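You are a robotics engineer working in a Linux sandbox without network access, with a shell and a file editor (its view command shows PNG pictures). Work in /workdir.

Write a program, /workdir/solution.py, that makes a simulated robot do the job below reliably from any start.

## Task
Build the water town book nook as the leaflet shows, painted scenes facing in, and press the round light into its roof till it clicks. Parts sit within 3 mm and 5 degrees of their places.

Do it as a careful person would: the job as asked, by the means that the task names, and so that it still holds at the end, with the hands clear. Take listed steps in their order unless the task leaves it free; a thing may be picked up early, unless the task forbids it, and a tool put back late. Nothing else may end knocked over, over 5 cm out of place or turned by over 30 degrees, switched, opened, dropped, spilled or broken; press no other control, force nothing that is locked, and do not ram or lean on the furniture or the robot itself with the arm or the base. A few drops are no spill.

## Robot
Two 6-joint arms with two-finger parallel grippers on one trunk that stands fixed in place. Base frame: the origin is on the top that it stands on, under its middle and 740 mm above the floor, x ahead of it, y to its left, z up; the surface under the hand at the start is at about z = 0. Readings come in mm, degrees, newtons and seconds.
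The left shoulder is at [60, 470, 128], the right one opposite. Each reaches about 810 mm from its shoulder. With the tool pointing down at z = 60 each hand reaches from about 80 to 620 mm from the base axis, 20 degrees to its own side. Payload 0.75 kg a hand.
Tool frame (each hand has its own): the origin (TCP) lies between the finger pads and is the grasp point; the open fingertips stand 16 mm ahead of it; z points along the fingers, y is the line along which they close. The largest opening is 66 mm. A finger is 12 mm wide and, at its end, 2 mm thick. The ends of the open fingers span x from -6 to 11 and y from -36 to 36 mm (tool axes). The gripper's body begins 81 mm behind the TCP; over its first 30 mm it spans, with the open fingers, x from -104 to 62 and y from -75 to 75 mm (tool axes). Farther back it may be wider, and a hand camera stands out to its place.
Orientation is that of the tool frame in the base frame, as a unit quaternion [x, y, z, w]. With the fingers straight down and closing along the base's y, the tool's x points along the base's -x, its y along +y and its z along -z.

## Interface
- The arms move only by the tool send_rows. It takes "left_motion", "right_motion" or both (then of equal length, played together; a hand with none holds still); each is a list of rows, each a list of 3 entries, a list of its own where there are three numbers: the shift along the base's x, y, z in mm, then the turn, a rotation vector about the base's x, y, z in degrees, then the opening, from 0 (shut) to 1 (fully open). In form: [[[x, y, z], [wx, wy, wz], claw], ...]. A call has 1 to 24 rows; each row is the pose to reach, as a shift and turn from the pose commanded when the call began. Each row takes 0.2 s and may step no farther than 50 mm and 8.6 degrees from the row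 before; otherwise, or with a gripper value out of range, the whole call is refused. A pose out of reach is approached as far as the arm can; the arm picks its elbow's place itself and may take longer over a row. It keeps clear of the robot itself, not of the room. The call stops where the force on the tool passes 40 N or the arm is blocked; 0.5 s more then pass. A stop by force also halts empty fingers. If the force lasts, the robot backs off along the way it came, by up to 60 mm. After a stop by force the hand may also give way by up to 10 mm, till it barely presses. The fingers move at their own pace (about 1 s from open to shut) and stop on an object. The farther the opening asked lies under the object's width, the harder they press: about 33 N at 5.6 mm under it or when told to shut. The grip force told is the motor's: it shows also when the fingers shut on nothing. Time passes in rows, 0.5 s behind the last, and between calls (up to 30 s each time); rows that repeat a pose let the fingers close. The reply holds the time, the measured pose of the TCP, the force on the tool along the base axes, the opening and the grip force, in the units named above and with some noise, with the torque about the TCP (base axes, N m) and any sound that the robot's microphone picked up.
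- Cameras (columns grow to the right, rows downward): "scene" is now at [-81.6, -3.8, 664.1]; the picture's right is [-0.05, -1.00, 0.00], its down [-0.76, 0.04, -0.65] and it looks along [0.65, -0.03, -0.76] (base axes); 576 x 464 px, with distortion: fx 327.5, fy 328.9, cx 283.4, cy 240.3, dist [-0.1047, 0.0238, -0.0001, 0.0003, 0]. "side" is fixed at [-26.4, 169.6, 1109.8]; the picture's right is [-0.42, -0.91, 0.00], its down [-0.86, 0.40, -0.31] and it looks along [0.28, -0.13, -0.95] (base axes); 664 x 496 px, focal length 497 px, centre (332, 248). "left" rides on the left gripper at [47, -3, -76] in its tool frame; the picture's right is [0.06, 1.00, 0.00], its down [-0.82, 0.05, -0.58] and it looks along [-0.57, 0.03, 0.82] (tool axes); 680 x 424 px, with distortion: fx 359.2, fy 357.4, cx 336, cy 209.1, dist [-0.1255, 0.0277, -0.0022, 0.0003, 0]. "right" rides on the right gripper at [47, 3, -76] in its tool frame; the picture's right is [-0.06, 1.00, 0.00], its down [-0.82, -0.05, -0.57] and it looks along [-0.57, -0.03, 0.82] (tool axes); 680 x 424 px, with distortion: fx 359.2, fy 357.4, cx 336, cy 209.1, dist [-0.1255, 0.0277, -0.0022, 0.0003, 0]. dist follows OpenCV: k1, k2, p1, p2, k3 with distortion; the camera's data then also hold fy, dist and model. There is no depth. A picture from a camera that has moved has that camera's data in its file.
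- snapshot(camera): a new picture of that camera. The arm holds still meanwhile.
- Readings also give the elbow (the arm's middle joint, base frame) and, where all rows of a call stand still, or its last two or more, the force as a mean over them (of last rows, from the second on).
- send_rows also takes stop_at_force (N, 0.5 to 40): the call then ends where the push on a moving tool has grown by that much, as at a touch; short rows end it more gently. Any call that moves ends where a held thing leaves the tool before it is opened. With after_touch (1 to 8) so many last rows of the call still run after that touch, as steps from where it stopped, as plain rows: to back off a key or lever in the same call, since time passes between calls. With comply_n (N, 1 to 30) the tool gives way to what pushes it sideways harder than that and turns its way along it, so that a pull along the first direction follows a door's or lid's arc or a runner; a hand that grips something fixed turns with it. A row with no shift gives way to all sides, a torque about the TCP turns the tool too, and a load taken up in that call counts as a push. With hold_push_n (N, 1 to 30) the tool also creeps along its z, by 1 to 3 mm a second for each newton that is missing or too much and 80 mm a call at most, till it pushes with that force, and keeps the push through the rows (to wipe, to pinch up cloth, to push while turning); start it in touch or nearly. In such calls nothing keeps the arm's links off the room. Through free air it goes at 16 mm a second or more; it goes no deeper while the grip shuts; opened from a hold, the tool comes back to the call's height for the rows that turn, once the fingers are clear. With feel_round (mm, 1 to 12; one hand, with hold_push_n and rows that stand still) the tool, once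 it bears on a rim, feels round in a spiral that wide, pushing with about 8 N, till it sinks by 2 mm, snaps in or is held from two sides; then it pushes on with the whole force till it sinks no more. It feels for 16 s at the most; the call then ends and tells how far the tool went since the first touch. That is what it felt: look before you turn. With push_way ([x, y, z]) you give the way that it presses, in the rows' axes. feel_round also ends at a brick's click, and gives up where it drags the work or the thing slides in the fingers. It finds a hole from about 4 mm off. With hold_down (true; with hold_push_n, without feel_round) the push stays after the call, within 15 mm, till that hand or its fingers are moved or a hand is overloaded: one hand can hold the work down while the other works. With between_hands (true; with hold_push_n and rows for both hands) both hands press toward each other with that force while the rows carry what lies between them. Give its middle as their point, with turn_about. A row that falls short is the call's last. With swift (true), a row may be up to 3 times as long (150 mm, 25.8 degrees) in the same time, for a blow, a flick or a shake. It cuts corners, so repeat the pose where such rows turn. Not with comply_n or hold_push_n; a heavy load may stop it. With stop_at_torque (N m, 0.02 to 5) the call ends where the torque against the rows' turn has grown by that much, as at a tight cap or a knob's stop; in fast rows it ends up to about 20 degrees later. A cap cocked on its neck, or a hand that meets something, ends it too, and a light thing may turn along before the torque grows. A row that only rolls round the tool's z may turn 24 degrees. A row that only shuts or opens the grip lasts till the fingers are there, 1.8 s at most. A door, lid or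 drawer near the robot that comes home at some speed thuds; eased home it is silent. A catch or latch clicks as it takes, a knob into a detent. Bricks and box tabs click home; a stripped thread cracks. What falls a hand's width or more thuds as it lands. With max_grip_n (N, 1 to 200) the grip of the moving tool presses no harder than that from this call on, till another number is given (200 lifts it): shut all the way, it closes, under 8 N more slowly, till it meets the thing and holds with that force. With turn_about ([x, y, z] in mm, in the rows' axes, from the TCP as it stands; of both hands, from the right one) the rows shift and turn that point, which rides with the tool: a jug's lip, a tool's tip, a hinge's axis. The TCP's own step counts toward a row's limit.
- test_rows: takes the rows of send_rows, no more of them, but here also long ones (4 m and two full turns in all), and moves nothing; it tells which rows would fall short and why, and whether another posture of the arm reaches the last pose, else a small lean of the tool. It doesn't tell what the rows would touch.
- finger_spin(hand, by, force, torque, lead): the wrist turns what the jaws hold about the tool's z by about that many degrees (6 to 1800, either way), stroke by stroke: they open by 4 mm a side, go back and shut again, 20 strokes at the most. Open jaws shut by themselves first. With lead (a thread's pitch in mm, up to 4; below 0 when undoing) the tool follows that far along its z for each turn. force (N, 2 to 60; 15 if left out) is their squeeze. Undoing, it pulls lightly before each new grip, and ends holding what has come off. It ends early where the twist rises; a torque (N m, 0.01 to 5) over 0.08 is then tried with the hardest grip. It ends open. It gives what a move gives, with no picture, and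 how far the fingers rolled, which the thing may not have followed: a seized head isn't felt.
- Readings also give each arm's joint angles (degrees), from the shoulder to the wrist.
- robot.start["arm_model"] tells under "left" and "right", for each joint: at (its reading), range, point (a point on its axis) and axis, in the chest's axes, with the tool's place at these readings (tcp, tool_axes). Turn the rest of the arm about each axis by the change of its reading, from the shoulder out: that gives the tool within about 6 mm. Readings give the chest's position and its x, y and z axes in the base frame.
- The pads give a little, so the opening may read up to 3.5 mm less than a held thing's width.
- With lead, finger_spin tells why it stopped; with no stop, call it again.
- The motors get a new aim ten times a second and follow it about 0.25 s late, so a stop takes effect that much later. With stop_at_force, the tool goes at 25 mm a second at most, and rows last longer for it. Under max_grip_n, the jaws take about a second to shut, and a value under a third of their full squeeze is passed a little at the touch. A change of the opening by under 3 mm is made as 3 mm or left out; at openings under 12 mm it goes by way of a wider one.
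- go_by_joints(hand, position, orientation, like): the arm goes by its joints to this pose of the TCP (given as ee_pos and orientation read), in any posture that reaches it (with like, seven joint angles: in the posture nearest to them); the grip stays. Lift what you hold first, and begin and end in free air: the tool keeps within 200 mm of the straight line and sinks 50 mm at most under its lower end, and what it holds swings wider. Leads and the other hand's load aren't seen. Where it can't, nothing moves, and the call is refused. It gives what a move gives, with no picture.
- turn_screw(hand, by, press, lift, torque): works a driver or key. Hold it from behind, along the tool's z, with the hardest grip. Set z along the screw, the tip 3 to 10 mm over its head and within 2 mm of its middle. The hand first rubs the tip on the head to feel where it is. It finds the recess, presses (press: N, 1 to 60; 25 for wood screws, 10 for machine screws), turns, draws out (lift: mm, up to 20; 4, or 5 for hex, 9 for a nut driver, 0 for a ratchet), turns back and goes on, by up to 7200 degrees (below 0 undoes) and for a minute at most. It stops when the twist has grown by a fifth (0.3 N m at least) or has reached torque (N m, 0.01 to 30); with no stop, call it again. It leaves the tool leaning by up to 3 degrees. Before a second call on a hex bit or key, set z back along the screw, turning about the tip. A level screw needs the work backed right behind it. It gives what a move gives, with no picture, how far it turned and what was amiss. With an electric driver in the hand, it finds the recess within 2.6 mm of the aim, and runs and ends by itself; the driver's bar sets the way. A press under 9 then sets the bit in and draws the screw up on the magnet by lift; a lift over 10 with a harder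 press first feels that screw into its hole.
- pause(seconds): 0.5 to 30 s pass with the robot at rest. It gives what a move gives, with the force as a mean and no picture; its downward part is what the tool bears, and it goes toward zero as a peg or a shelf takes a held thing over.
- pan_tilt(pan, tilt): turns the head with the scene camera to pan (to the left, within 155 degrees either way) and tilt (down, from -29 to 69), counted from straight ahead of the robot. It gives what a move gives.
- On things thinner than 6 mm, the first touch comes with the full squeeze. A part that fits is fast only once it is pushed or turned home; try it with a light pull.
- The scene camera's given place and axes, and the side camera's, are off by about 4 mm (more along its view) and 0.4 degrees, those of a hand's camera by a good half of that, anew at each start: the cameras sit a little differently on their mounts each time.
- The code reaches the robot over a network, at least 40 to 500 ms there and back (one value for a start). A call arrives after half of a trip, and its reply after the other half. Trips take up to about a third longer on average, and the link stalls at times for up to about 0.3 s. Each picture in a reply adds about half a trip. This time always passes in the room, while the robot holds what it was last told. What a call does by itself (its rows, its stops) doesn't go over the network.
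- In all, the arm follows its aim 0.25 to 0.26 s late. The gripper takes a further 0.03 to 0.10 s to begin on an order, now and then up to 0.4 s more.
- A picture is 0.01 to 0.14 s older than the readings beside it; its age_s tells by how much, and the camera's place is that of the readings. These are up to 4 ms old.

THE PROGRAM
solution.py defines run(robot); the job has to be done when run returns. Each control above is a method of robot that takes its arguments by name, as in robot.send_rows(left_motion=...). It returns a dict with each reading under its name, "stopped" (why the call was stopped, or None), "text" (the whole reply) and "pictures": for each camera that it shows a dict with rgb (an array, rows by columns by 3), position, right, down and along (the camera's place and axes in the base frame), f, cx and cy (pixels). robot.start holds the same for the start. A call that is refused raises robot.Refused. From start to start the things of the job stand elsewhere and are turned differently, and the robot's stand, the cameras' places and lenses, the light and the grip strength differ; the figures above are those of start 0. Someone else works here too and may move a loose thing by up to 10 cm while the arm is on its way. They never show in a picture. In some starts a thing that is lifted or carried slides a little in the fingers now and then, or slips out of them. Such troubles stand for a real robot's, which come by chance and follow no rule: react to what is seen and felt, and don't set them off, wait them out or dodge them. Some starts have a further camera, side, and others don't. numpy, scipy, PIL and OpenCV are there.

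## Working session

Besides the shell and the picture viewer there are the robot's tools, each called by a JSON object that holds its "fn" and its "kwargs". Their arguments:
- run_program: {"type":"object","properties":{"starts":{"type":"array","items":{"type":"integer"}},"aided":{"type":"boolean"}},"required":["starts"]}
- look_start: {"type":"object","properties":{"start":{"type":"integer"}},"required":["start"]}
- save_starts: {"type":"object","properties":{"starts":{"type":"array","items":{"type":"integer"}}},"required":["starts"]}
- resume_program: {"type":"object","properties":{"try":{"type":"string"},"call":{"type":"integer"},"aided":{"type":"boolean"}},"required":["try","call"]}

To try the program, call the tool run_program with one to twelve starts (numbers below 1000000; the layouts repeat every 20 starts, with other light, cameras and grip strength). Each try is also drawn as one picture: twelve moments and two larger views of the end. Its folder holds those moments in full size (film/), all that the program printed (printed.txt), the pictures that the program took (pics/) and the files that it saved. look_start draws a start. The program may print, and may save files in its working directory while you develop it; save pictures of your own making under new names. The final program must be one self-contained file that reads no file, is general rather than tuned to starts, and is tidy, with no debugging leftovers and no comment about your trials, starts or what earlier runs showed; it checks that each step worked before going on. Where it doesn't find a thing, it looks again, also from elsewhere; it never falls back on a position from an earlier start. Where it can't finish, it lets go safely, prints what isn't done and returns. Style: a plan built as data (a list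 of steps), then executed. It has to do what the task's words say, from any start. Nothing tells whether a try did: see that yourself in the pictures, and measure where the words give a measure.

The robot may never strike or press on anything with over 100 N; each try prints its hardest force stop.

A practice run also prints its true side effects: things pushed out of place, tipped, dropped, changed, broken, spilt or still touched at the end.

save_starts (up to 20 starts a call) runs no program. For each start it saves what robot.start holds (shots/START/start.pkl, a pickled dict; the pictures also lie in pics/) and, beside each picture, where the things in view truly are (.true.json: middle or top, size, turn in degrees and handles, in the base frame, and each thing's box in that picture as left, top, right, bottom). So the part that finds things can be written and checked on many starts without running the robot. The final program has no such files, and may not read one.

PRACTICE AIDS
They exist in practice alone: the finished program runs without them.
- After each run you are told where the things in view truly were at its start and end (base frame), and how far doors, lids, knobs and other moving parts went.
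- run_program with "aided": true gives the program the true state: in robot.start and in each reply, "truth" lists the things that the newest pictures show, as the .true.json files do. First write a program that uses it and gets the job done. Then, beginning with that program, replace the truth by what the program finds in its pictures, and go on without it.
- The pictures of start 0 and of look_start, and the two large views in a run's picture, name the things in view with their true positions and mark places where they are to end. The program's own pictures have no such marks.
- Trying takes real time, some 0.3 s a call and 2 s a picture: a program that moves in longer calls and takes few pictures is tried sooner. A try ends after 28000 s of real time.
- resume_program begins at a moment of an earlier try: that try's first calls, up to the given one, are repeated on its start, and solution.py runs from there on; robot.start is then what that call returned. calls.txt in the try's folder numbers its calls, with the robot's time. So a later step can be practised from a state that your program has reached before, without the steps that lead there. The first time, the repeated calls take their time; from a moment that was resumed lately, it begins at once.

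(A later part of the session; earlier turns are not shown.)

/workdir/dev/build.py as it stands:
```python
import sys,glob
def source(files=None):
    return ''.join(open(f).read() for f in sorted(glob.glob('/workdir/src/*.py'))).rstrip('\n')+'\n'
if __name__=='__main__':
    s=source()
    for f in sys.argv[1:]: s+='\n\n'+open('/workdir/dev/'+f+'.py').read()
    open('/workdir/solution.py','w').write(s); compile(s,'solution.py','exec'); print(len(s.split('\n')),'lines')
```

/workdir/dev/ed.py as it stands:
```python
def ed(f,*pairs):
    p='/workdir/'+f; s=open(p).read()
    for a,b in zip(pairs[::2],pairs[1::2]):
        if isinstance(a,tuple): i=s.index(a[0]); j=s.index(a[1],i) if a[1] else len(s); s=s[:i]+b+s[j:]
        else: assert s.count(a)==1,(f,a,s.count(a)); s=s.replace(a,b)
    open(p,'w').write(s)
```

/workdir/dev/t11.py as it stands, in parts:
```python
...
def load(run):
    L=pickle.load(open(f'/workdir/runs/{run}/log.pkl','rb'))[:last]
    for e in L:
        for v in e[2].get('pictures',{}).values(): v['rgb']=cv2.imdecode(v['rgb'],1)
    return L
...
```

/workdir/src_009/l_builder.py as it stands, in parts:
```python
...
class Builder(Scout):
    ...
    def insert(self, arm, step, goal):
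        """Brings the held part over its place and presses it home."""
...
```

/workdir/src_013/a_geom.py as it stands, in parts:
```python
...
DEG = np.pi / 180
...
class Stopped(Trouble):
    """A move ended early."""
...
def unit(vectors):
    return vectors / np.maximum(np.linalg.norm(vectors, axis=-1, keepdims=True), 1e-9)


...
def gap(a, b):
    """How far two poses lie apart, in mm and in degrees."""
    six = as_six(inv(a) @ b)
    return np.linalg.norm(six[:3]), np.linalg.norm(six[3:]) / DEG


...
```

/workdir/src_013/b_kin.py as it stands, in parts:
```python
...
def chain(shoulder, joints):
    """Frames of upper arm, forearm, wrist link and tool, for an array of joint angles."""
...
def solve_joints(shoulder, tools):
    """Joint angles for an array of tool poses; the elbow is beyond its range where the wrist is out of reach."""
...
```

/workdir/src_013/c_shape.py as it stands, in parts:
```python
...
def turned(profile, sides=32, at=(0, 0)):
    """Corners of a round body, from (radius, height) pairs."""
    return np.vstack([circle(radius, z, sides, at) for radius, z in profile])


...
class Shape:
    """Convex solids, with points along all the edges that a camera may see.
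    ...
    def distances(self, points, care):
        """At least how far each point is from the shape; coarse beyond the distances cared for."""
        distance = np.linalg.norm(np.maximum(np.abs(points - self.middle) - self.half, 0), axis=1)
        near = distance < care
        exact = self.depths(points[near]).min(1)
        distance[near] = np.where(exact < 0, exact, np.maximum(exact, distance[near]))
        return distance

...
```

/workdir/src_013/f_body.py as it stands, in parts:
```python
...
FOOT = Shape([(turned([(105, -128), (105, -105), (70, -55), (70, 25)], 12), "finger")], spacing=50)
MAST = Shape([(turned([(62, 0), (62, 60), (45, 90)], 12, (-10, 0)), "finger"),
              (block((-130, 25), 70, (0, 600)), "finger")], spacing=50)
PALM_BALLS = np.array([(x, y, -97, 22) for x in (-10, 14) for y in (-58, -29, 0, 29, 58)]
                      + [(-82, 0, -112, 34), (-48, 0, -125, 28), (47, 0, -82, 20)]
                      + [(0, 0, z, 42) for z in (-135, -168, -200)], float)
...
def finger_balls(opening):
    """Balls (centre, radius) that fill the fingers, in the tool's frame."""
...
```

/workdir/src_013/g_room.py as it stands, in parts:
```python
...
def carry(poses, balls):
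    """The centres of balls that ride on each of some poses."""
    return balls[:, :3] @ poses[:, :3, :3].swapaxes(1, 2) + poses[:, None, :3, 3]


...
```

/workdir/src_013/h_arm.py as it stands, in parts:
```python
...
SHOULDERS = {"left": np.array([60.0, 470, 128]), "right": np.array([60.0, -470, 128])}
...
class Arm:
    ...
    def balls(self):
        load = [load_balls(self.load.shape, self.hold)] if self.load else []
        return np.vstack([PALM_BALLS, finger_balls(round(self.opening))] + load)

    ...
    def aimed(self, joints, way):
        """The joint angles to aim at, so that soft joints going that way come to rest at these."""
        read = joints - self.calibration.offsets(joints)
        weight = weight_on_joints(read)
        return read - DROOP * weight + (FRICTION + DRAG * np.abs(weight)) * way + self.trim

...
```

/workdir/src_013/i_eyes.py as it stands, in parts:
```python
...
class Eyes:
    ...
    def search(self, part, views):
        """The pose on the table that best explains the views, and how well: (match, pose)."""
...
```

```bash
cd /workdir && export OMP_NUM_THREADS=1 OPENBLAS_NUM_THREADS=1 && cat > dev/selfc.py <<'E'
import sys; sys.path.insert(0,'/workdir/dev')
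import build; exec(build.source())
import pickle,re,collections
np.set_printoptions(suppress=True,precision=1,linewidth=200)
out=pickle.load(open('runs/014_start18/self.pkl','rb'))
c=collections.Counter(); P=[]; F=[]
for a,b,t in out:
    m=re.search(r'short: rows? ([\d, ]+).*?\(row (\d+): ([^;]*); short by (\S+) mm and (\S+)',t)
    if not m: c[t[:40]]+=1; continue
    c[(m[2],m[3])]+=1
    if m[2]=='9':
        d=float(m[4]); p=b.copy(); p[:3,3]+=unit(a[:3,3]-b[:3,3])*d
        (P if "robot's body" in m[3] else F).append(p)
P=np.array(P); F=np.array(F); sh=SHOULDERS['left']
if __name__=='__main__':
    print(c)
    q=solve_joints(sh,P); balls=np.vstack([PALM_BALLS,finger_balls(66)])
    cen=carry(P,balls); d=np.array([FOOT.distances(x-sh,200)-balls[:,3] for x in cen])
    k=d.argmin(1); dm=d.min(1)
    print(np.percentile(dm,[0,5,25,50,75,95,100]))
    for kk in sorted(set(k)):
        m=k==kk; z=cen[m,kk,2]
        print(kk,balls[kk],m.sum(),np.percentile(dm[m],[0,25,50,75,100]),'z',np.percentile(z,[0,50,100]),'q3',np.percentile(q[m,2]/DEG,[0,50,100]))
E
python dev/selfc.py
```

```text
Counter({('9', "the arm would meet the robot's body"): 568, 'every row is in reach': 122, ('8', 'joint 6 at its end (1 is at the shoulder)'): 44, ('7', 'joint 6 at its end (1 is at the shoulder)'): 39, ('8', "the arm would meet the robot's body"): 32, ('9', 'joint 5 at its end (1 is at the shoulder)'): 22, ('6', 'joint 6 at its end (1 is at the shoulder)'): 19, ('9', 'joint 6 at its end (1 is at the shoulder)'): 12, ('9', "the arm can't take that pose from this posture"): 10, ('8', 'joint 4 at its end (1 is at the shoulder)'): 8, ('7', 'joint 4 at its end (1 is at the shoulder)'): 5, ('9', 'joint 1 at its end (1 is at the shoulder)'): 5, ('7', "the arm would meet the robot's body"): 5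, ('6', 'joint 4 at its end (1 is at the shoulder)'): 3, ('7', "the arm can't take that pose from this posture"): 2, ('5', 'joint 6 at its end (1 is at the shoulder)'): 2, ('9', 'joint 1, 5 at its end (1 is at the shoulder)'): 1, ('8', "the arm can't take that pose from this posture"): 1})
[-38.9 -20.   -1.   11.8  19.3  27.3  44.7]
0 [-10. -58. -97.  22.] 28 [-20.2   4.1  12.6  24.1  35.1] z [ 62.8 131.8 177.8] q3 [147.7 152.8 165.6]
4 [-10.  58. -97.  22.] 41 [-23.7   7.   14.7  21.9  29.2] z [ 27.  123.3 199.8] q3 [145.5 155.1 161.6]
5 [ 14. -58. -97.  22.] 55 [-24.    5.6  14.5  20.9  31.6] z [ 55.3 126.5 173.9] q3 [146.3 154.6 169.6]
9 [ 14.  58. -97.  22.] 57 [-22.2   5.1  12.8  17.6  30.5] z [ 29.8 125.9 192.6] q3 [146.6 155.  165.8]
10 [ -82.    0. -112.   34.] 48 [-38.9 -10.7   6.8  16.8  44.7] z [-11.3 131.4 213.1] q3 [142.  154.6 166.7]
12 [ 47.   0. -82.  20.] 69 [-29.5   3.1  10.7  17.   25.1] z [ 60.5 106.3 186.4] q3 [144.9 156.7 166.4]
13 [   0.    0. -135.   42.] 1 [-22. -22. -22. -22. -22.] z [171. 171. 171.] q3 [170.2 170.2 170.2]
14 [   0.    0. -168.   42.] 2 [-6.2 -1.1  4.1  9.2 14.3] z [ 74.2 128.9 183.6] q3 [162.3 167.7 173. ]
15 [   0.    0. -200.   42.] 16 [-38.4 -18.4 -10.3   1.3  19. ] z [ 86.9 143.  182.8] q3 [163.3 170.7 176.8]
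16 [ -1.9 -34.2  15.    1.2] 23 [-13.   13.6  15.8  21.5  29.7] z [  7.1  56.5 181.5] q3 [130.3 140.7 146.2]
17 [-1.9 34.2 15.   1.2] 36 [-20.1   7.8  13.8  18.6  28.1] z [ 17.   55.3 168. ] q3 [132.  141.  148.7]
18 [  2.7 -34.2  15.    1.2] 1 [-23.5 -23.5 -23.5 -23.5 -23.5] z [124.2 124.2 124.2] q3 [141.6 141.6 141.6]
20 [  7.2 -34.2  15.    1.2] 41 [-19.3  -0.4  10.7  20.2  39.6] z [  5.9  59.2 193.8] q3 [129.9 141.4 149.4]
21 [ 7.2 34.2 15.   1.2] 37 [-24.5   0.7  16.6  20.2  29.6] z [  3.7  68.7 159.1] q3 [130.8 141.8 149.3]
23 [-2.4 34.7 12.   1.7] 1 [-14.2 -14.2 -14.2 -14.2 -14.2] z [100.6 100.6 100.6] q3 [145.1 145.1 145.1]
26 [  7.7 -34.7  12.    1.7] 1 [9.4 9.4 9.4 9.4 9.4] z [-11.1 -11.1 -11.1] q3 [140.9 140.9 140.9]
27 [ 7.7 34.7 12.   1.7] 3 [14.2 15.2 16.1 17.7 19.4] z [24.1 25.9 54.5] q3 [140.7 142.2 143.5]
28 [ -3.2 -35.5   8.    2.3] 4 [21.  21.4 22.6 26.3 34.6] z [24.1 26.1 88.3] q3 [142.  142.4 147.7]
29 [-3.2 35.5  8.   2.3] 3 [15.5 17.9 20.3 20.6 20.8] z [24.4 26.6 39.1] q3 [137.  147.9 148.7]
32 [  8.2 -35.5   8.    2.3] 3 [-21.7 -15.9 -10.1  -9.6  -9.1] z [  7.  130.4 143.4] q3 [138.6 148.2 149.3]
33 [ 8.2 35.5  8.   2.3] 1 [30.4 30.4 30.4 30.4 30.4] z [48.7 48.7 48.7] q3 [147.4 147.4 147.4]
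34 [ -4.1 -36.4   3.    3. ] 2 [-15.6  -5.4   4.9  15.1  25.4] z [137.2 159.3 181.4] q3 [144.9 146.1 147.3]
35 [-4.1 36.4  3.   3. ] 3 [ 7.   8.3  9.6  9.8 10. ] z [ -8.5  24.2 165. ] q3 [135.7 145.1 145.6]
38 [  8.9 -36.4   3.    3. ] 2 [ 9.9 12.8 15.8 18.7 21.7] z [14.6 43.4 72.2] q3 [141.4 145.3 149.2]
39 [ 8.9 36.4  3.   3. ] 2 [-4.  -0.5  3.1  6.6 10.1] z [136.4 143.6 150.9] q3 [145.3 146.  146.8]
40 [ -5.1 -37.5  -3.    3.9] 1 [21.5 21.5 21.5 21.5 21.5] z [52.8 52.8 52.8] q3 [142.6 142.6 142.6]
41 [-5.1 37.5 -3.   3.9] 1 [-14.3 -14.3 -14.3 -14.3 -14.3] z [109.3 109.3 109.3] q3 [146.3 146.3 146.3]
44 [  9.8 -37.5  -3.    3.9] 3 [-16.6   1.2  19.1  19.9  20.8] z [ 25.1 123.9 175.2] q3 [147.3 147.6 152.5]
45 [ 9.8 37.5 -3.   3.9] 5 [-20.3 -19.7  -6.8  16.1  18.6] z [ 22.9 133.1 148.5] q3 [137.  145.1 147.1]
46 [ -6.4 -38.8 -10.    4.9] 2 [-9.4 -2.4  4.6 11.7 18.7] z [ 25.8  84.8 143.8] q3 [144.6 145.9 147.2]
47 [ -6.4  38.8 -10.    4.9] 1 [-18.8 -18.8 -18.8 -18.8 -18.8] z [134.8 134.8 134.8] q3 [151.3 151.3 151.3]
50 [ 10.8 -38.8 -10.    4.9] 3 [-21.9 -20.9 -19.8 -13.4  -7. ] z [  2.2 134.6 135.9] q3 [141.5 148.9 152. ]
51 [ 10.8  38.8 -10.    4.9] 4 [-16.  -10.3   5.8  21.6  26.5] z [ 27.3 108.5 149.5] q3 [138.2 143.  150.8]
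52 [ -7.9 -40.3 -18.    6. ] 2 [-24.1 -21.1 -18.1 -15.1 -12.1] z [122.8 127.1 131.5] q3 [147.3 150.6 153.9]
53 [ -7.9  40.3 -18.    6. ] 4 [-19.2  -1.6   4.6  10.3  26.9] z [ 26.7 126.6 163.8] q3 [147.9 149.3 152. ]
56 [ 11.9 -40.3 -18.    6. ] 5 [-6.5 11.8 18.1 19.5 21.8] z [ 27.1  44.6 145.4] q3 [141.  145.7 147.5]
57 [ 11.9  40.3 -18.    6. ] 5 [-13.8  -9.3  -8.9  -5.2  20. ] z [ 53.8 143.7 151.1] q3 [142.4 150.  153.6]
58 [ -9.7 -42.1 -28.    7.5] 2 [-0.5  2.8  6.1  9.5 12.8] z [ 36.1  85.1 134.2] q3 [139.4 144.  148.5]
59 [ -9.7  42.1 -28.    7.5] 4 [-17.6 -14.9 -13.   -8.    4.5] z [134.7 141.9 162.9] q3 [150.1 152.4 153.8]
61 [  1.8  42.1 -28.    7.5] 1 [-14.4 -14.4 -14.4 -14.4 -14.4] z [140.3 140.3 140.3] q3 [149.9 149.9 149.9]
62 [ 13.3 -42.1 -28.    7.5] 3 [-23.9  -5.4  13.1  20.   26.9] z [ 48.6  78.4 135.3] q3 [147.2 151.5 154.5]
63 [ 13.3  42.1 -28.    7.5] 6 [-18.8 -15.   -8.7  17.4  26.2] z [ 69.4 135.9 148.4] q3 [141.3 150.4 155.3]
64 [-11.9 -44.3 -40.    9.2] 2 [-18.3 -16.6 -14.8 -13.  -11.3] z [ 11.8  79.4 147. ] q3 [145.7 148.9 152.2]
65 [-11.9  44.3 -40.    9.2] 1 [-17.3 -17.3 -17.3 -17.3 -17.3] z [140. 140. 140.] q3 [150.8 150.8 150.8]
68 [ 15.  -44.3 -40.    9.2] 5 [-7.8 -1.  23.3 26.8 33.6] z [ 42.2 114.9 159.1] q3 [141.6 144.6 156.3]
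69 [ 15.   44.3 -40.    9.2] 5 [-14.7  -7.5   3.5  10.2  18.4] z [ 55.7 139.3 159. ] q3 [150.  154.2 157.2]
70 [-14.4 -46.9 -54.   11.2] 5 [-16.1  -6.3  -0.3  15.4  28.8] z [118.1 148.1 179.7] q3 [147.8 152.8 156.8]
71 [-14.4  46.9 -54.   11.2] 3 [-5.4 -2.2  1.  11.9 22.8] z [ 95.4 155.3 158.8] q3 [146.2 151.7 153.3]
72 [  1.3 -46.9 -54.   11.2] 1 [1.1 1.1 1.1 1.1 1.1] z [165.1 165.1 165.1] q3 [149.3 149.3 149.3]
73 [  1.3  46.9 -54.   11.2] 3 [-12.2 -10.5  -8.7  -2.3   4.1] z [133.4 147.5 166.4] q3 [150.7 151.6 151.8]
74 [ 17.  -46.9 -54.   11.2] 5 [ 6.5 16.2 23.6 24.5 29.6] z [ 29.3  74.4 118.1] q3 [141.7 151.6 153.6]
75 [ 17.   46.9 -54.   11.2] 3 [-13.7  -4.5   4.7   5.7   6.8] z [147.5 160.7 171. ] q3 [157.3 157.7 159.2]
76 [-15.5 -48.  -70.   12.1] 1 [-3.3 -3.3 -3.3 -3.3 -3.3] z [161.8 161.8 161.8] q3 [153.6 153.6 153.6]
80 [ 17.8 -48.  -70.   12.1] 2 [5.  5.9 6.8 7.8 8.7] z [158.7 164.4 170.1] q3 [153.8 155.8 157.8]
```

```bash
cd /workdir && export OMP_NUM_THREADS=1 OPENBLAS_NUM_THREADS=1 && cat > /tmp/s2.py <<'E'
import sys; sys.path.insert(0,'/workdir/dev')
from selfc import *
import matplotlib
E
python -c "import matplotlib" 2>&1; cat > /tmp/s2.py <<'E'
import sys; sys.path.insert(0,'/workdir/dev')
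from selfc import *
balls=np.vstack([PALM_BALLS,finger_balls(66)])
# radial/z scatter of nearest-surface points
cen=carry(P,balls); d=np.array([FOOT.distances(x-sh,200)-balls[:,3] for x in cen]); k=d.argmin(1); dm=d.min(1)
z=cen[np.arange(len(k)),k,2]
for lo,hi in ((-20,20),(20,45),(45,75),(75,110),(110,140),(140,170),(170,220)):
    m=(z>lo)&(z<=hi); print(lo,hi,m.sum(),np.percentile(dm[m],[25,50,75,90,97,100]))
A=np.array([a for a,b,t in out]); bad=np.array([bool(re.search(r"\(row [78]: the arm would meet",t)) for a,b,t in out]); ok=np.array([('(row 9' in t or 'every row' in t) for a,b,t in out])
cen=carry(A,balls); d=np.array([MAST.distances(x,200)-balls[:,3] for x in cen]).min(1)
print('mast bad',np.sort(d[bad])); print('mast ok',np.sort(d[ok])[:30])
E
python /tmp/s2.py; cat dev/g5.py; grep -n "FOOT\|MAST" src/*.py
```

```text
Traceback (most recent call last):
  File "<string>", line 1, in <module>
    import matplotlib
ModuleNotFoundError: No module named 'matplotlib'
-20 20 18 [ 2.7  6.7 10.9 12.9 15.  16.1]
20 45 60 [11.5 15.4 19.3 21.9 27.6 34.6]
45 75 78 [14.3 19.7 23.8 26.7 28.4 30.4]
75 110 113 [10.8 16.2 21.5 26.5 27.7 33.6]
110 140 139 [-13.9   5.1  14.2  23.4  28.1  31.6]
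140 170 129 [-11.3  -0.3  10.8  23.1  27.7  35.1]
170 220 31 [-0.  10.7 19.2 26.1 40.1 44.7]
mast bad [-75.3 -74.9 -70.3 -69.1 -63.2 -61.2 -57.7 -55.8 -54.3 -54.1 -53.2 -51.6 -50.9 -50.4 -49.3 -47.6 -39.1 -33.1 -30.4 -30.1 -28.7 -28.2 -25.6 -24.4 -24.2 -21.3 -20.9 -14.3 -13.5 -12.8 -10.1  -6.7  -1.9
  -0.9  -0.4   2.7  14.3]
mast ok [-64.2 -39.  -33.2 -32.7 -30.2 -28.3 -25.4 -23.  -22.2 -21.9 -18.4 -14.6 -13.6 -13.4 -11.8 -11.5  -9.2  -9.1  -8.8  -8.7  -7.4  -6.5  -6.5  -4.9  -4.8  -3.5  -2.6  -1.7   0.2   1.8]
# g5.py RUN STATE PART: plans a move from a saved state
exec(open('/workdir/dev/lib.py').read())
run,state,name=sys.argv[1:4]
S=pickle.load(open(f'/workdir/runs/{run}/state_{state}.pkl','rb')); L=pickle.load(open(f'/workdir/runs/{run}/log.pkl','rb'))
b=Builder(Feed(L[0][2])); b.room.searching=False
for n,(p,s) in S['parts'].items(): b.room.parts[n].pose,b.room.parts[n].state=p,s
for a in b.arms: c=a.calibration; c.values,c.spread,c.seen,c.mount_seen=S['arms'][a.hand]['cal']; a.read=PARKED[a.hand].copy()
b.park=lambda a:None; part=b.room.parts[name]; P0=part.pose; print(apply(P0,[(0,0,0),(0,0,96)]))
for k in range(int(sys.argv[4])):
    part.pose=P0@nudge(np.r_[RNG.normal(size=3)*1.,RNG.normal(size=3)*np.array([1,1,20 if part.foot else 1])*DEG]) if k else P0
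    t=time.time()
    try: m=b.plan_move(part); print(m.arm.hand,round(m.cost,1),m.grip.point,m.grip.spare,m.final,m.target[:3,3],'lean %.0f'%(np.arccos(-(part.pose@m.tool)[2,2])/DEG),round(time.time()-t))
    except Trouble as e: print(e)
src/f_body.py:10:FOOT = Shape([(turned([(105, -128), (105, -105), (70, -55), (70, 25)], 12), "finger")], spacing=50)
src/f_body.py:11:MAST = Shape([(turned([(62, 0), (62, 60), (45, 90)], 12, (-10, 0)), "finger"),
src/g_room.py:36:        fixed = [(shape, np.eye(4)) for shape in [WALL, MAST] + unseen]
src/g_room.py:37:        feet = [(FOOT, shift(*shoulder)) for shoulder in SHOULDERS.values()]
src/i_eyes.py:23:        self.body = [(FOOT, [shift(*shoulder)], 0) for shoulder in SHOULDERS.values()]
```

```bash
cd /workdir && export OMP_NUM_THREADS=1 OPENBLAS_NUM_THREADS=1 && cat dev/ed.py && python - <<'E'
import sys; sys.path.insert(0,'dev')
from ed import ed
ed('f_body','''MAST = Shape(''','''FOOT_ZONE = Shape([(turned([(122, -128), (122, -95), (95, -50), (95, 50)], 16), "finger")],
                  spacing=50)  # the robot lets no hand come nearer to an arm's foot
MAST = Shape(''')
ed('g_room','feet = [(FOOT, ','feet = [(FOOT_ZONE, ')
ed('h_arm','''            self.aim = some[-1]
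            if reply["stopped"]:
                self.aim, self.adrift = chain(SHOULDERS[self.hand], self.aimed(self.joints, 0))[3], True
                raise Stopped(f"the {self.hand} arm stopped: {reply['stopped']}")
''','''            self.aim = some[-1]
            astray = gap(self.aim, chain(SHOULDERS[self.hand], self.read)[3])[0] > 70
            if reply["stopped"] or astray or "out of reach" in reply["text"]:
                self.aim, self.adrift = chain(SHOULDERS[self.hand], self.aimed(self.joints, 0))[3], True
                raise Stopped(f"the {self.hand} arm stopped: {reply['stopped'] or 'it falls short of its aim'}")
''')
E
python dev/g5.py 013_start218 boat boat 6; grep -n "Stopped\|adrift\|restart" src/*.py
```

```text
def ed(f,*pairs):
    p='/workdir/'+f; s=open(p).read()
    for a,b in zip(pairs[::2],pairs[1::2]):
        if isinstance(a,tuple): i=s.index(a[0]); j=s.index(a[1],i) if a[1] else len(s); s=s[:i]+b+s[j:]
        else: assert s.count(a)==1,(f,a,s.count(a)); s=s.replace(a,b)
    open(p,'w').write(s)
[[270.85 386.36  12.73]
 [236.91 474.84  -2.62]]
left 7.1 (0, 0, 19) 24 False [ 152.16 -133.13    0.  ] lean 44 2
left 6.5 (0, 0, 19) 24 False [192.33 202.45   0.  ] lean 44 2
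left 6.2 (0, 0, 19) 24 False [161.17  90.94   0.  ] lean 39 2
left 7.3 (0, 0, 19) 24 False [174.57 -95.01   0.  ] lean 38 2
left 8.5 (0, 0, 19) 24 False [161.6  230.02   0.  ] lean 40 2
left 6.9 (0, 0, 19) 24 False [177.99  81.58   0.  ] lean 38 2
src/a_geom.py:25:class Stopped(Trouble):
src/h_arm.py:94:        self.adrift = True  # whether the aim is only guessed
src/h_arm.py:199:                self.aim, self.adrift = chain(SHOULDERS[self.hand], self.aimed(self.joints, 0))[3], True
src/h_arm.py:200:                raise Stopped(f"the {self.hand} arm stopped: {reply['stopped']}")
src/h_arm.py:202:    def restart(self):
src/h_arm.py:207:        self.aim, self.adrift = aim, False
src/j_skills.py:149:            arm.restart()
src/m_builder.py:204:            if arm.adrift:
src/m_builder.py:206:                    arm.restart()Traceback (most recent call last):
  File "<stdin>", line 3, in <module>
  File "/workdir/dev/ed.py", line 2, in ed
    p='/workdir/'+f; s=open(p).read()
                       ~~~~^^^
FileNotFoundError: [Errno 2] No such file or directory: '/workdir/f_body'
```

```bash
cd /workdir && cat src/i_eyes.py src/j_skills.py
```

```text
# ------------------------------------------------------------------ looking

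PAVING = np.array([(x, y, 0) for x in (-62, -25, -12, 20, 32, 66) for y in (-40, 40)], float)
CELL = 4


def probes(shape, pose):
    """Points in a shape that stands at this pose, and points close around it, on a few levels."""
    corners = apply(pose, shape.corners)
    low, high = corners.min(0), corners.max(0)
    points = RNG.uniform(low - 14, high + 14, (20000, 3))
    points[:, 2] = RNG.choice(np.linspace(low[2], high[2], 13)[1::2].round(), len(points))
    outside = shape.depths(apply(inv(pose), points)).min(1)
    return points[outside < -0.5][:160], points[(outside > 5) & (outside < 14)][:160]


class View:
    """A picture, the pose of its camera, and the robot's body as it stood then."""

    def __init__(self, room, name, picture, camera):
        self.room, self.name, self.picture, self.camera = room, name, picture, camera
        self.arm = room.arms.get(name)
        self.body = [(FOOT, [shift(*shoulder)], 0) for shoulder in SHOULDERS.values()]
        for arm in room.arms.values():
            if arm is self.arm:
                self.read, self.fingers = arm.read, finger_shape(round(arm.opening))
                self.tool = [camera, inv(arm.calibration.mount())]
                self.body += [(shape, self.tool + [inv(arm.pose) @ pose], 1.5) for shape, pose in arm.body()[3:]]
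            else:
                self.body += [(shape, [pose], 4) for shape, pose in arm.body()]

    def screens(self, without):
        swells = {part.shape: 2.2 if part.clips else 1 for part in self.room.parts.values() if part is not self.room.plinth}
        things = [(shape, [pose], swells.get(shape, 0)) for shape, pose in self.room.things()]
        return [screen for screen in things + self.body if screen[0] is not without]

    def sight(self, shape, links, piece=None):
        return Sight(self.picture, [self.camera], piece or shape, links, self.screens(shape))

    def pixels(self, points):
        return self.picture.pixels(apply(inv(self.camera.pose), points))

    def scale(self, point):
        """Pixels to a millimetre at this point."""
        return self.picture.focal / np.linalg.norm(point - self.camera.pose[:3, 3])

    def over_table(self):
        """At half size: which pixels have the table behind them."""
        (width, height), centre = self.picture.size, self.picture.centre
        rays = np.dstack(np.meshgrid(np.arange(0, width, 2) - centre[0], np.arange(0, height, 2) - centre[1],
                                     self.picture.focal)) @ self.camera.pose[:3, :3].T
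        ground = self.camera.pose[:2, 3] - rays[..., :2] * self.camera.pose[2, 3] / np.minimum(rays[..., 2:], -1)
        low, high = np.transpose(TABLE)
        return self.picture.valid[::2, ::2] & ((ground > low - 20) & (ground < high + 20)).all(-1)

    def likeness(self, paints):
        """At half size: how much the picture looks like any of these paints."""
        colours = self.picture.rgb[::2, ::2] * np.float32(self.picture.gain / 255)
        return np.max([likeness(colours, np.array(PAINT[paint])) for paint in paints], axis=0).astype(np.float32) ** 4

    def plain(self):
        return self.likeness(("table", "board"))

    def painted(self, part):
        """At half size: where the picture shows a part's paints, and where it shows anything new on the table."""
        free = self.over_table.astype(np.float32)
        grounds = [self.room.board] + [self.room.plinth.shape] * part.handled
        for shape, links, _ in self.screens(part.shape):
            pose = inv(self.camera.pose) @ links_of(links)[0]
            for corners in shape.solids * (shape not in grounds):
                corners = apply(pose, corners)
                if corners[:, 2].mean() > 5:
                    outline = np.clip(self.picture.pixels(corners) / 2, -3000, 3000).round().astype(np.int32)
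                    cv2.fillConvexPoly(free, cv2.convexHull(outline), 0)
        like = self.likeness(part.keys)
        return np.dstack([free * like / (like + self.plain + 0.004), free])


class Eyes:
    """Takes pictures and finds the parts in them."""

    def __init__(self, robot, room):
        self.robot, self.room = robot, room
        self.gains, self.latest = {}, {}

    def take(self, name):
        data = self.robot.snapshot(camera=name)["pictures"][name]
        gain = self.gains.get(name, np.full(3, 170 / max(np.percentile(data["rgb"], 95), 1)))
        picture, arm = Picture(data, gain), self.room.arms.get(name)
        self.latest[name] = picture
        if arm is None:
            return View(self.room, name, picture, Unknown(picture.read, 4, 0.4))
        return self.imagine(arm, arm.joints[None])[0]

    def imagine(self, arm, postures):
        """Views from some postures of an arm, all with its latest picture."""
        cameras, doubts = arm.tool(postures) @ arm.calibration.mount(), arm.calibration.doubt(postures)
        return [View(self.room, arm.hand, self.latest[arm.hand], Unknown(camera, spread=doubt))
                for camera, doubt in zip(cameras, doubts)]

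    def balance(self, view):
        """Sets a camera's colours by the plinth's paving."""
        seen = look_up(view.picture.rgb, view.pixels(apply(self.room.plinth.pose, PAVING))[None])[0]
        lit = np.median(seen[np.argsort(seen.sum(1))[4:]], axis=0)
        view.picture.gain = self.gains[view.name] = np.array([179, 180, 174]) / np.maximum(lit, 20)

    def orient(self, view):
        """Finds the camera's pose by the plinth. Tells whether that worked."""
        plinth, camera, focal = self.room.plinth, view.camera, view.picture.focal
        sight = view.sight(plinth.shape, [plinth.pose])
        doubt = np.sqrt(np.diag(camera.doubt))
        span = view.scale(plinth.pose[:3, 3]) * doubt[:2].max() + focal * doubt[3:5].max()
        if span > 8:
            right, down = slide(sight, int(2.5 * span), 3)[1] / focal
            camera.pose = camera.pose @ nudge([0, 0, 0, down, -right, 0])
        fit([sight], [camera], (18, 10, 6, 3, 3) if span > 4 else (8, 3, 3))
        return sight.match > 0.55 and sight.length > 300

    def guesses(self, part, views, maps):
        """Poses on the table in which a part would fill its paints in all the views, likeliest first."""
        grid = np.stack(np.meshgrid(np.arange(*TABLE[0], CELL), np.arange(*TABLE[1], CELL), [0.0]), -1)[:, :, 0]
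        grid[..., 2] = self.room.floor(grid)
        rim = int(part.shape.radius / CELL) + 5

        @functools.cache
        def layer(height):
            points = (grid + height * UP).astype(np.float32)
            shown, seen = sum(look_up(image, view.pixels(points) / 2)
                              for view, image in zip(views, maps)).transpose(2, 0, 1)
            return np.pad((shown + 0.15) / (seen + 0.6), rim, "edge")

        def filled(points):
            cells = np.rint(points[:, :2] / CELL).astype(int) + rim
            return sum(layer(z)[y:y + grid.shape[0], x:x + grid.shape[1]]
                       for (x, y), z in zip(cells, points[:, 2])) / len(points)

        found = []
        for rest in part.rests:
            rest = shift(*-apply(rest, (part.sign or part.shape).middle) * (1, 1, 0)) @ rest
            rest = shift(z=-apply(rest, part.shape.corners)[:, 2].min()) @ rest
            inner, outer = probes(part.sign or part.shape, rest)
            period = 360 / len(part.turns) if abs(rest[2, 2]) > 0.9 else 360
            abouts = np.arange(0, period, 6 if part.shape.radius > 80 else 15)
            scores = np.array([filled(apply(turn("z", about), inner)) - filled(apply(turn("z", about), outer))
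                               for about in abouts])
            peaks = np.argwhere(scores == maximum_filter(scores, (5, 11, 11), mode=("wrap", "nearest", "nearest")))
            for k, row, column in peaks[np.argsort(-scores[tuple(peaks.T)])[:12]]:
                found.append((scores[k, row, column], shift(*grid[row, column]) @ turn("z", abouts[k]) @ rest))
        return sorted(found, key=lambda guess: -guess[0])

    def measure(self, part, pose, views, mm=(6, 6, 2), degrees=(4, 4, 8), reaches=(10, 5, 3)):
        """Fits a part to some views, whose cameras may give a little: (match, pose, sights)."""
        middle = apply(pose, part.shape.middle)
        unknown = Unknown(shift(*middle), mm, degrees)
        sights = [view.sight(part.shape, [unknown, shift(*-middle) @ pose]) for view in views]
        sights = [sight for sight in sights if len(sight.edges(40)) > 8]
        for sight in sights:
            camera = sight.camera[0]
            sight.camera = [Unknown(camera.pose, spread=camera.spread)]
        fit(sights, [unknown] + [sight.camera[0] for sight in sights], reaches)
        return match_of(sights), unknown.pose @ shift(*-middle) @ pose, sights

    def roll(self, part, pose, views, doubt):
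        """The pose of a round part, turned about its axis till its square peg fits the views best."""
        def tried(about):
            unknown = Unknown(turn("z", about), 0.8, (0.5, 0.5, 5))
            sights = [view.sight(part.shape, [pose, unknown], part.foot) for view in views]
            return fit(sights, [unknown], (4, 2, 2)), heading(unknown.pose)

        scores, abouts = np.transpose(list(map(tried, range(-45, 45, 9))))
        scores = 6 * scores - 0.5 * (abouts / doubt) ** 2
        return pose @ turn("z", np.angle(np.exp(scores - scores.max() + 4j * abouts * DEG).sum(), deg=True) / 4)

    def search(self, part, views):
        """The pose on the table that best explains the views, and how well: (match, pose)."""
        large, maps = part.shape.radius > 80, [view.painted(part) for view in views]
        doubts = ((15, 15, 0.3), (0.3, 0.3, 6), (26, 12, 6, 3)) if large else ((6, 6, 3), (6, 6, 8), (12, 6, 3))

        def tried(pose):
            match, pose, sights = self.measure(part, pose, views, *doubts)
            return sum((sight.match - 0.35) * sight.length for sight in sights), match, pose

        def filled(pose):
            points = probes(part.sign or part.shape, pose)[0][None]
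            shown, seen = sum(look_up(image, view.pixels(points) / 2)[0].sum(0) for view, image in zip(views, maps))
            return shown / (seen + 1)

        clips = [self.room.plinth.pose @ clip for clip in part.clips]
        if clips and max(fills := list(map(filled, clips))) > 0.35:
            _, match, pose = max((tried(clips[np.argmax(fills)] @ turn("z", about)) for about in (0, 180)),
                                 key=lambda one: one[0])
            if match > part.sure:
                return match, pose
        guesses, found = self.guesses(part, views, maps), []
        for score, guess in guesses[:10]:
            if found and score < 0.9 * guesses[0][0] and max(match for _, match, _ in found) > part.sure:
                break
            found.append(tried(guess))
        _, _, pose = max(found, key=lambda one: one[0])
        if large:
            variants = [shift(y=share * part.shape.half[1]) for share in (-0.6, -0.3, 0.3, 0.6)] + [turn("z", 180)]
            found += [tried(pose @ variant) for variant in variants]
        return max(found, key=lambda one: one[0])[1:]


# ------------------------------------------------------------------ getting to know the robot and the table

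PARKED = {"left": np.array([-8, -30, 105, 0, 80, 0]) * DEG, "right": np.array([8, -30, 105, 0, 80, 0]) * DEG}
LARGE_FIRST = ("sky", "green wall", "red wall", "gate", "roof", "leaflet",
               "tree", "pagoda", "bridge", "beam", "light", "lamp", "boat")


def viewpoints(arm, target, distances, elevations, margin, count=2500, obstacles=None):
    """Free postures in which the arm's camera sees a point between its open fingers."""
    low, high = zip((-180, 180), elevations, (-180, 180), (-14, 2), distances)
    about, elevation, roll, aside, distance = RNG.uniform(low, high, (count, 5)).T
    rays = spin("z", about * DEG) @ spin("y", (90 + elevation) * DEG) @ spin("z", roll * DEG)
    cameras = np.tile(np.eye(4), (count, 1, 1))
    cameras[:, :3, :3] = rays @ spin("x", aside * DEG)
    cameras[:, :3, 3] = target - distance[:, None] * rays[..., 2]
    joints = arm.solve(cameras @ inv(arm.calibration.mount()))
    joints = joints[(joint_room(joints) > 6) & (np.abs(joints[:, 3]) < 100 * DEG)][:count // 10]
    obstacles = arm.room.obstacles(arm) if obstacles is None else obstacles
    return joints[arm.clearance(joints, obstacles, care=margin + 1) > margin]


def effort(start, ends):
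    return np.linalg.norm((ends - start) * LEVERS, axis=-1)


def novelty_costs(eyes, earlier):
    """What speaks against each place for a camera, because earlier views were taken near it."""
    return sum(2 * np.exp(-((eyes - view.camera.pose[:3, 3]) ** 2).sum(1) / 150**2) for view in earlier)


class Scout:
    """Moves the cameras about, to calibrate the arms and to find things."""

    def __init__(self, robot):
        self.robot, self.room = robot, Room()
        self.arms = [Arm(robot, hand, self.room) for hand in HANDS]
        self.eyes = Eyes(robot, self.room)
        self.plinth = self.room.plinth

    def park(self, arm):
        if effort(arm.joints, PARKED[arm.hand]) > 60:
            arm.travel(PARKED[arm.hand])

    def nearest_arm(self, point):
        """The arm that is nearer to a point. The other one makes room."""
        arm = min(self.arms, key=lambda arm: np.linalg.norm(arm.shoulder - point))
        self.park(arm.other)
        return arm

    def go_to_one(self, arm, postures, costs):
        """Goes to the cheapest posture that has a free route."""
        for k in np.argsort(costs)[:4]:
            corners = route(arm, postures[k], arm.margin())
            if corners is not None:
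                arm.take_route(corners)
                return
        raise Trouble(f"the {arm.hand} arm finds no place to look from")

    def find_plinth(self):
        for pan, tilt in ((0, 52), (20, 56), (-20, 56), (0, 40)):
            self.robot.pan_tilt(pan=pan, tilt=tilt)
            view = self.eyes.take("scene")
            match, pose = self.eyes.search(self.plinth, [view])
            if match > 0.15:
                self.plinth.pose = shift(*pose[:2, 3], PLINTH_TOP) @ turn("z", heading(pose))
                self.eyes.balance(view)
                return
        raise Trouble("the plinth is not to be seen")

    def calibrate(self, arm, count, distances):
        """Looks at the plinth from the postures that teach the most."""
        views = []
        for _ in range(2 * count):
            postures = viewpoints(arm, self.plinth.pose[:3, 3], distances, (40, 85), arm.margin() + 5)
            gain = np.linalg.slogdet(arm.calibration.doubt(postures))[1]
            self.go_to_one(arm, postures, effort(arm.joints, postures) / 350 - gain)
            view = self.eyes.take(arm.hand)
            if self.eyes.orient(view):
                self.eyes.balance(view)
                arm.calibration.learn(view.read, view.camera)
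                views.append(view)
                if len(views) == count:
                    self.find_fingers(arm, views)
                    return views
        raise Trouble(f"the {arm.hand} camera does not find the plinth")

    def find_fingers(self, arm, views):
        """Learns from the fingers in its own pictures how the camera sits on the hand."""
        mount = Unknown(MOUNTS[arm.hand], (2, 2, 3), 0.3)
        sights = [Sight(view.picture, [mount], view.fingers, []) for view in views]
        fit(sights, [mount], (24, 12, 5, 3))
        if match_of(sights) > 0.55:
            arm.calibration.mount_seen = (as_six(inv(mount.guess) @ mount.pose),
                                          np.linalg.inv(mount.spread + Calibration.NOISE / 2))
            arm.calibration.learn()

    def in_sight(self, eye, points, without=()):
        """Which points no known thing hides from the eye."""
        hidden = [shape.hides(inv(pose)[:3, :3] @ eye + inv(pose)[:3, 3], apply(inv(pose), points))
                  for shape, pose in self.room.things(without) if shape is not self.room.board]
        return ~np.any(hidden, axis=0)

    def look_over(self, arm, target, earlier=(), distances=(230, 400)):
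        """A view of what is around a point, from above and from another side than the earlier ones."""
        postures = viewpoints(arm, target, distances, (50, 90), arm.margin() + 5)
        eyes = (arm.tool(postures) @ arm.calibration.mount())[:, :3, 3]
        costs = effort(arm.joints, postures) / 500 + novelty_costs(eyes, earlier)
        costs += [4 * np.mean(~self.in_sight(eye, target + circle(25, 20, 6))) for eye in eyes]
        arm.claw = 1.0
        self.go_to_one(arm, postures, costs)
        return self.eyes.take(arm.hand)

    def least_seen(self, views):
        """The point near the board that the views show worst."""
        points = apply(self.plinth.pose, RNG.uniform((-210, -480, -10), (290, 480, -10), (600, 3)))
        leaflet, seen = self.room.parts["leaflet"], np.zeros(len(points))
        for view in views:
            eye = view.camera.pose[:3, 3]
            seen += (view.picture.shows(view.pixels(points)) * self.in_sight(eye, points)
                     / np.linalg.norm(points - eye, axis=1) ** 2)
        if leaflet.pose is not None:
            seen[leaflet.shape.distances(apply(inv(leaflet.pose), points), 60) < 50] = np.inf
        return points[seen.argmin()]

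    def find(self, parts, views, rounds=6):
        """Finds parts on the table, and takes more views while some are missing."""
        self.room.searching = True
        for attempt in range(rounds + 1):
            leads = []
            for part in parts:
                if part.pose is None:
                    match, pose = self.eyes.search(part, views)
                    if match > part.sure:
                        part.found_at(pose)
                    else:
                        leads.append(apply(pose, part.shape.middle) * (1, 1, 0))
            if not leads or attempt == rounds:
                break
            for target in (leads[attempt % len(leads)], self.least_seen(views)):
                with contextlib.suppress(Trouble):
                    views.append(self.look_over(self.nearest_arm(target), target, views))
        self.room.searching = False

    def survey(self):
        """Calibrates both arms and finds all the parts."""
        for arm in self.arms:
            arm.restart()
            self.park(arm)
        self.find_plinth()
        views = [self.eyes.take("scene")]
        for arm in self.arms:
            views += self.calibrate(arm, 5, (260, 400))
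            for x, y in ((520, 200), (220, 200), (300, 420), (540, 420)):
                with contextlib.suppress(Trouble):
                    views.append(self.look_over(arm, np.array([x, y * np.sign(arm.shoulder[1]), 0])))
            self.park(arm)
        self.find([self.room.parts[name] for name in LARGE_FIRST], views)
```

```bash
cd /workdir && export OMP_NUM_THREADS=1 OPENBLAS_NUM_THREADS=1 && python - <<'E'
import sys; sys.path.insert(0,'dev')
from ed import ed
ed('src/f_body.py','''MAST = Shape(''','''FOOT_ZONE = Shape([(turned([(122, -128), (122, -95), (95, -50), (95, 50)], 16), "finger")],
                  spacing=50)  # the robot lets no hand come nearer to an arm's foot
MAST = Shape(''')
ed('src/g_room.py','feet = [(FOOT, ','feet = [(FOOT_ZONE, ')
ed('src/h_arm.py','''            self.aim = some[-1]
            if reply["stopped"]:
                self.aim, self.adrift = chain(SHOULDERS[self.hand], self.aimed(self.joints, 0))[3], True
                raise Stopped(f"the {self.hand} arm stopped: {reply['stopped']}")
''','''            self.aim = some[-1]
            astray = gap(self.aim, chain(SHOULDERS[self.hand], self.read)[3])[0] > 70
            if reply["stopped"] or astray or "out of reach" in reply["text"]:
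                self.aim, self.adrift = chain(SHOULDERS[self.hand], self.aimed(self.joints, 0))[3], True
                raise Stopped(f"the {self.hand} arm stopped: {reply['stopped'] or 'it falls short of its aim'}")
''')
E
python dev/g5.py 013_start218 boat boat 8; cat src/a_geom.py | sed -n 1,40p
```

```text
[[270.85 386.36  12.73]
 [236.91 474.84  -2.62]]
left 11.0 (0, 0, 19) 24 False [274.92 256.32  21.75] lean 24 2
left 8.6 (0, 0, 19) 24 False [195.94 200.79  12.7 ] lean 19 2
left 7.8 (0, 0, 19) 24 False [285.54 268.37  21.94] lean 19 2
left 9.7 (0, 0, 19) 24 False [195.39   5.05  12.35] lean 23 2
left 11.1 (0, 0, 19) 12 False [273.32 276.95  22.17] lean 15 7
left 8.1 (0, 0, 19) 24 False [178.   100.08  11.9 ] lean 12 2
left 9.2 (0, 0, 19) 24 False [191.49 214.82  13.94] lean 21 2
left 8.2 (0, 0, 19) 12 False [335.46 215.03  22.25] lean 15 7
"""Builds the water town book nook. Lengths are in mm, poses are 4 x 4 matrices."""
import contextlib
import functools
import itertools
from dataclasses import dataclass, field, replace

import cv2
import numpy as np
from scipy.linalg import block_diag
from scipy.ndimage import maximum_filter
from scipy.sparse.csgraph import dijkstra
from scipy.spatial import ConvexHull
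from scipy.spatial.transform import Rotation

DEG = np.pi / 180
HANDS = ("left", "right")
OTHER = {"left": "right", "right": "left"}
RNG = np.random.default_rng(1)


class Trouble(Exception):
    """A step did not work."""


class Stopped(Trouble):
    """A move ended early."""


# ------------------------------------------------------------------ poses

def frame(rotation=np.eye(3), position=(0, 0, 0)):
    pose = np.eye(4)
    pose[:3, :3] = rotation
    pose[:3, 3] = position
    return pose


def shift(x=0, y=0, z=0):
    return frame(position=(x, y, z))
```

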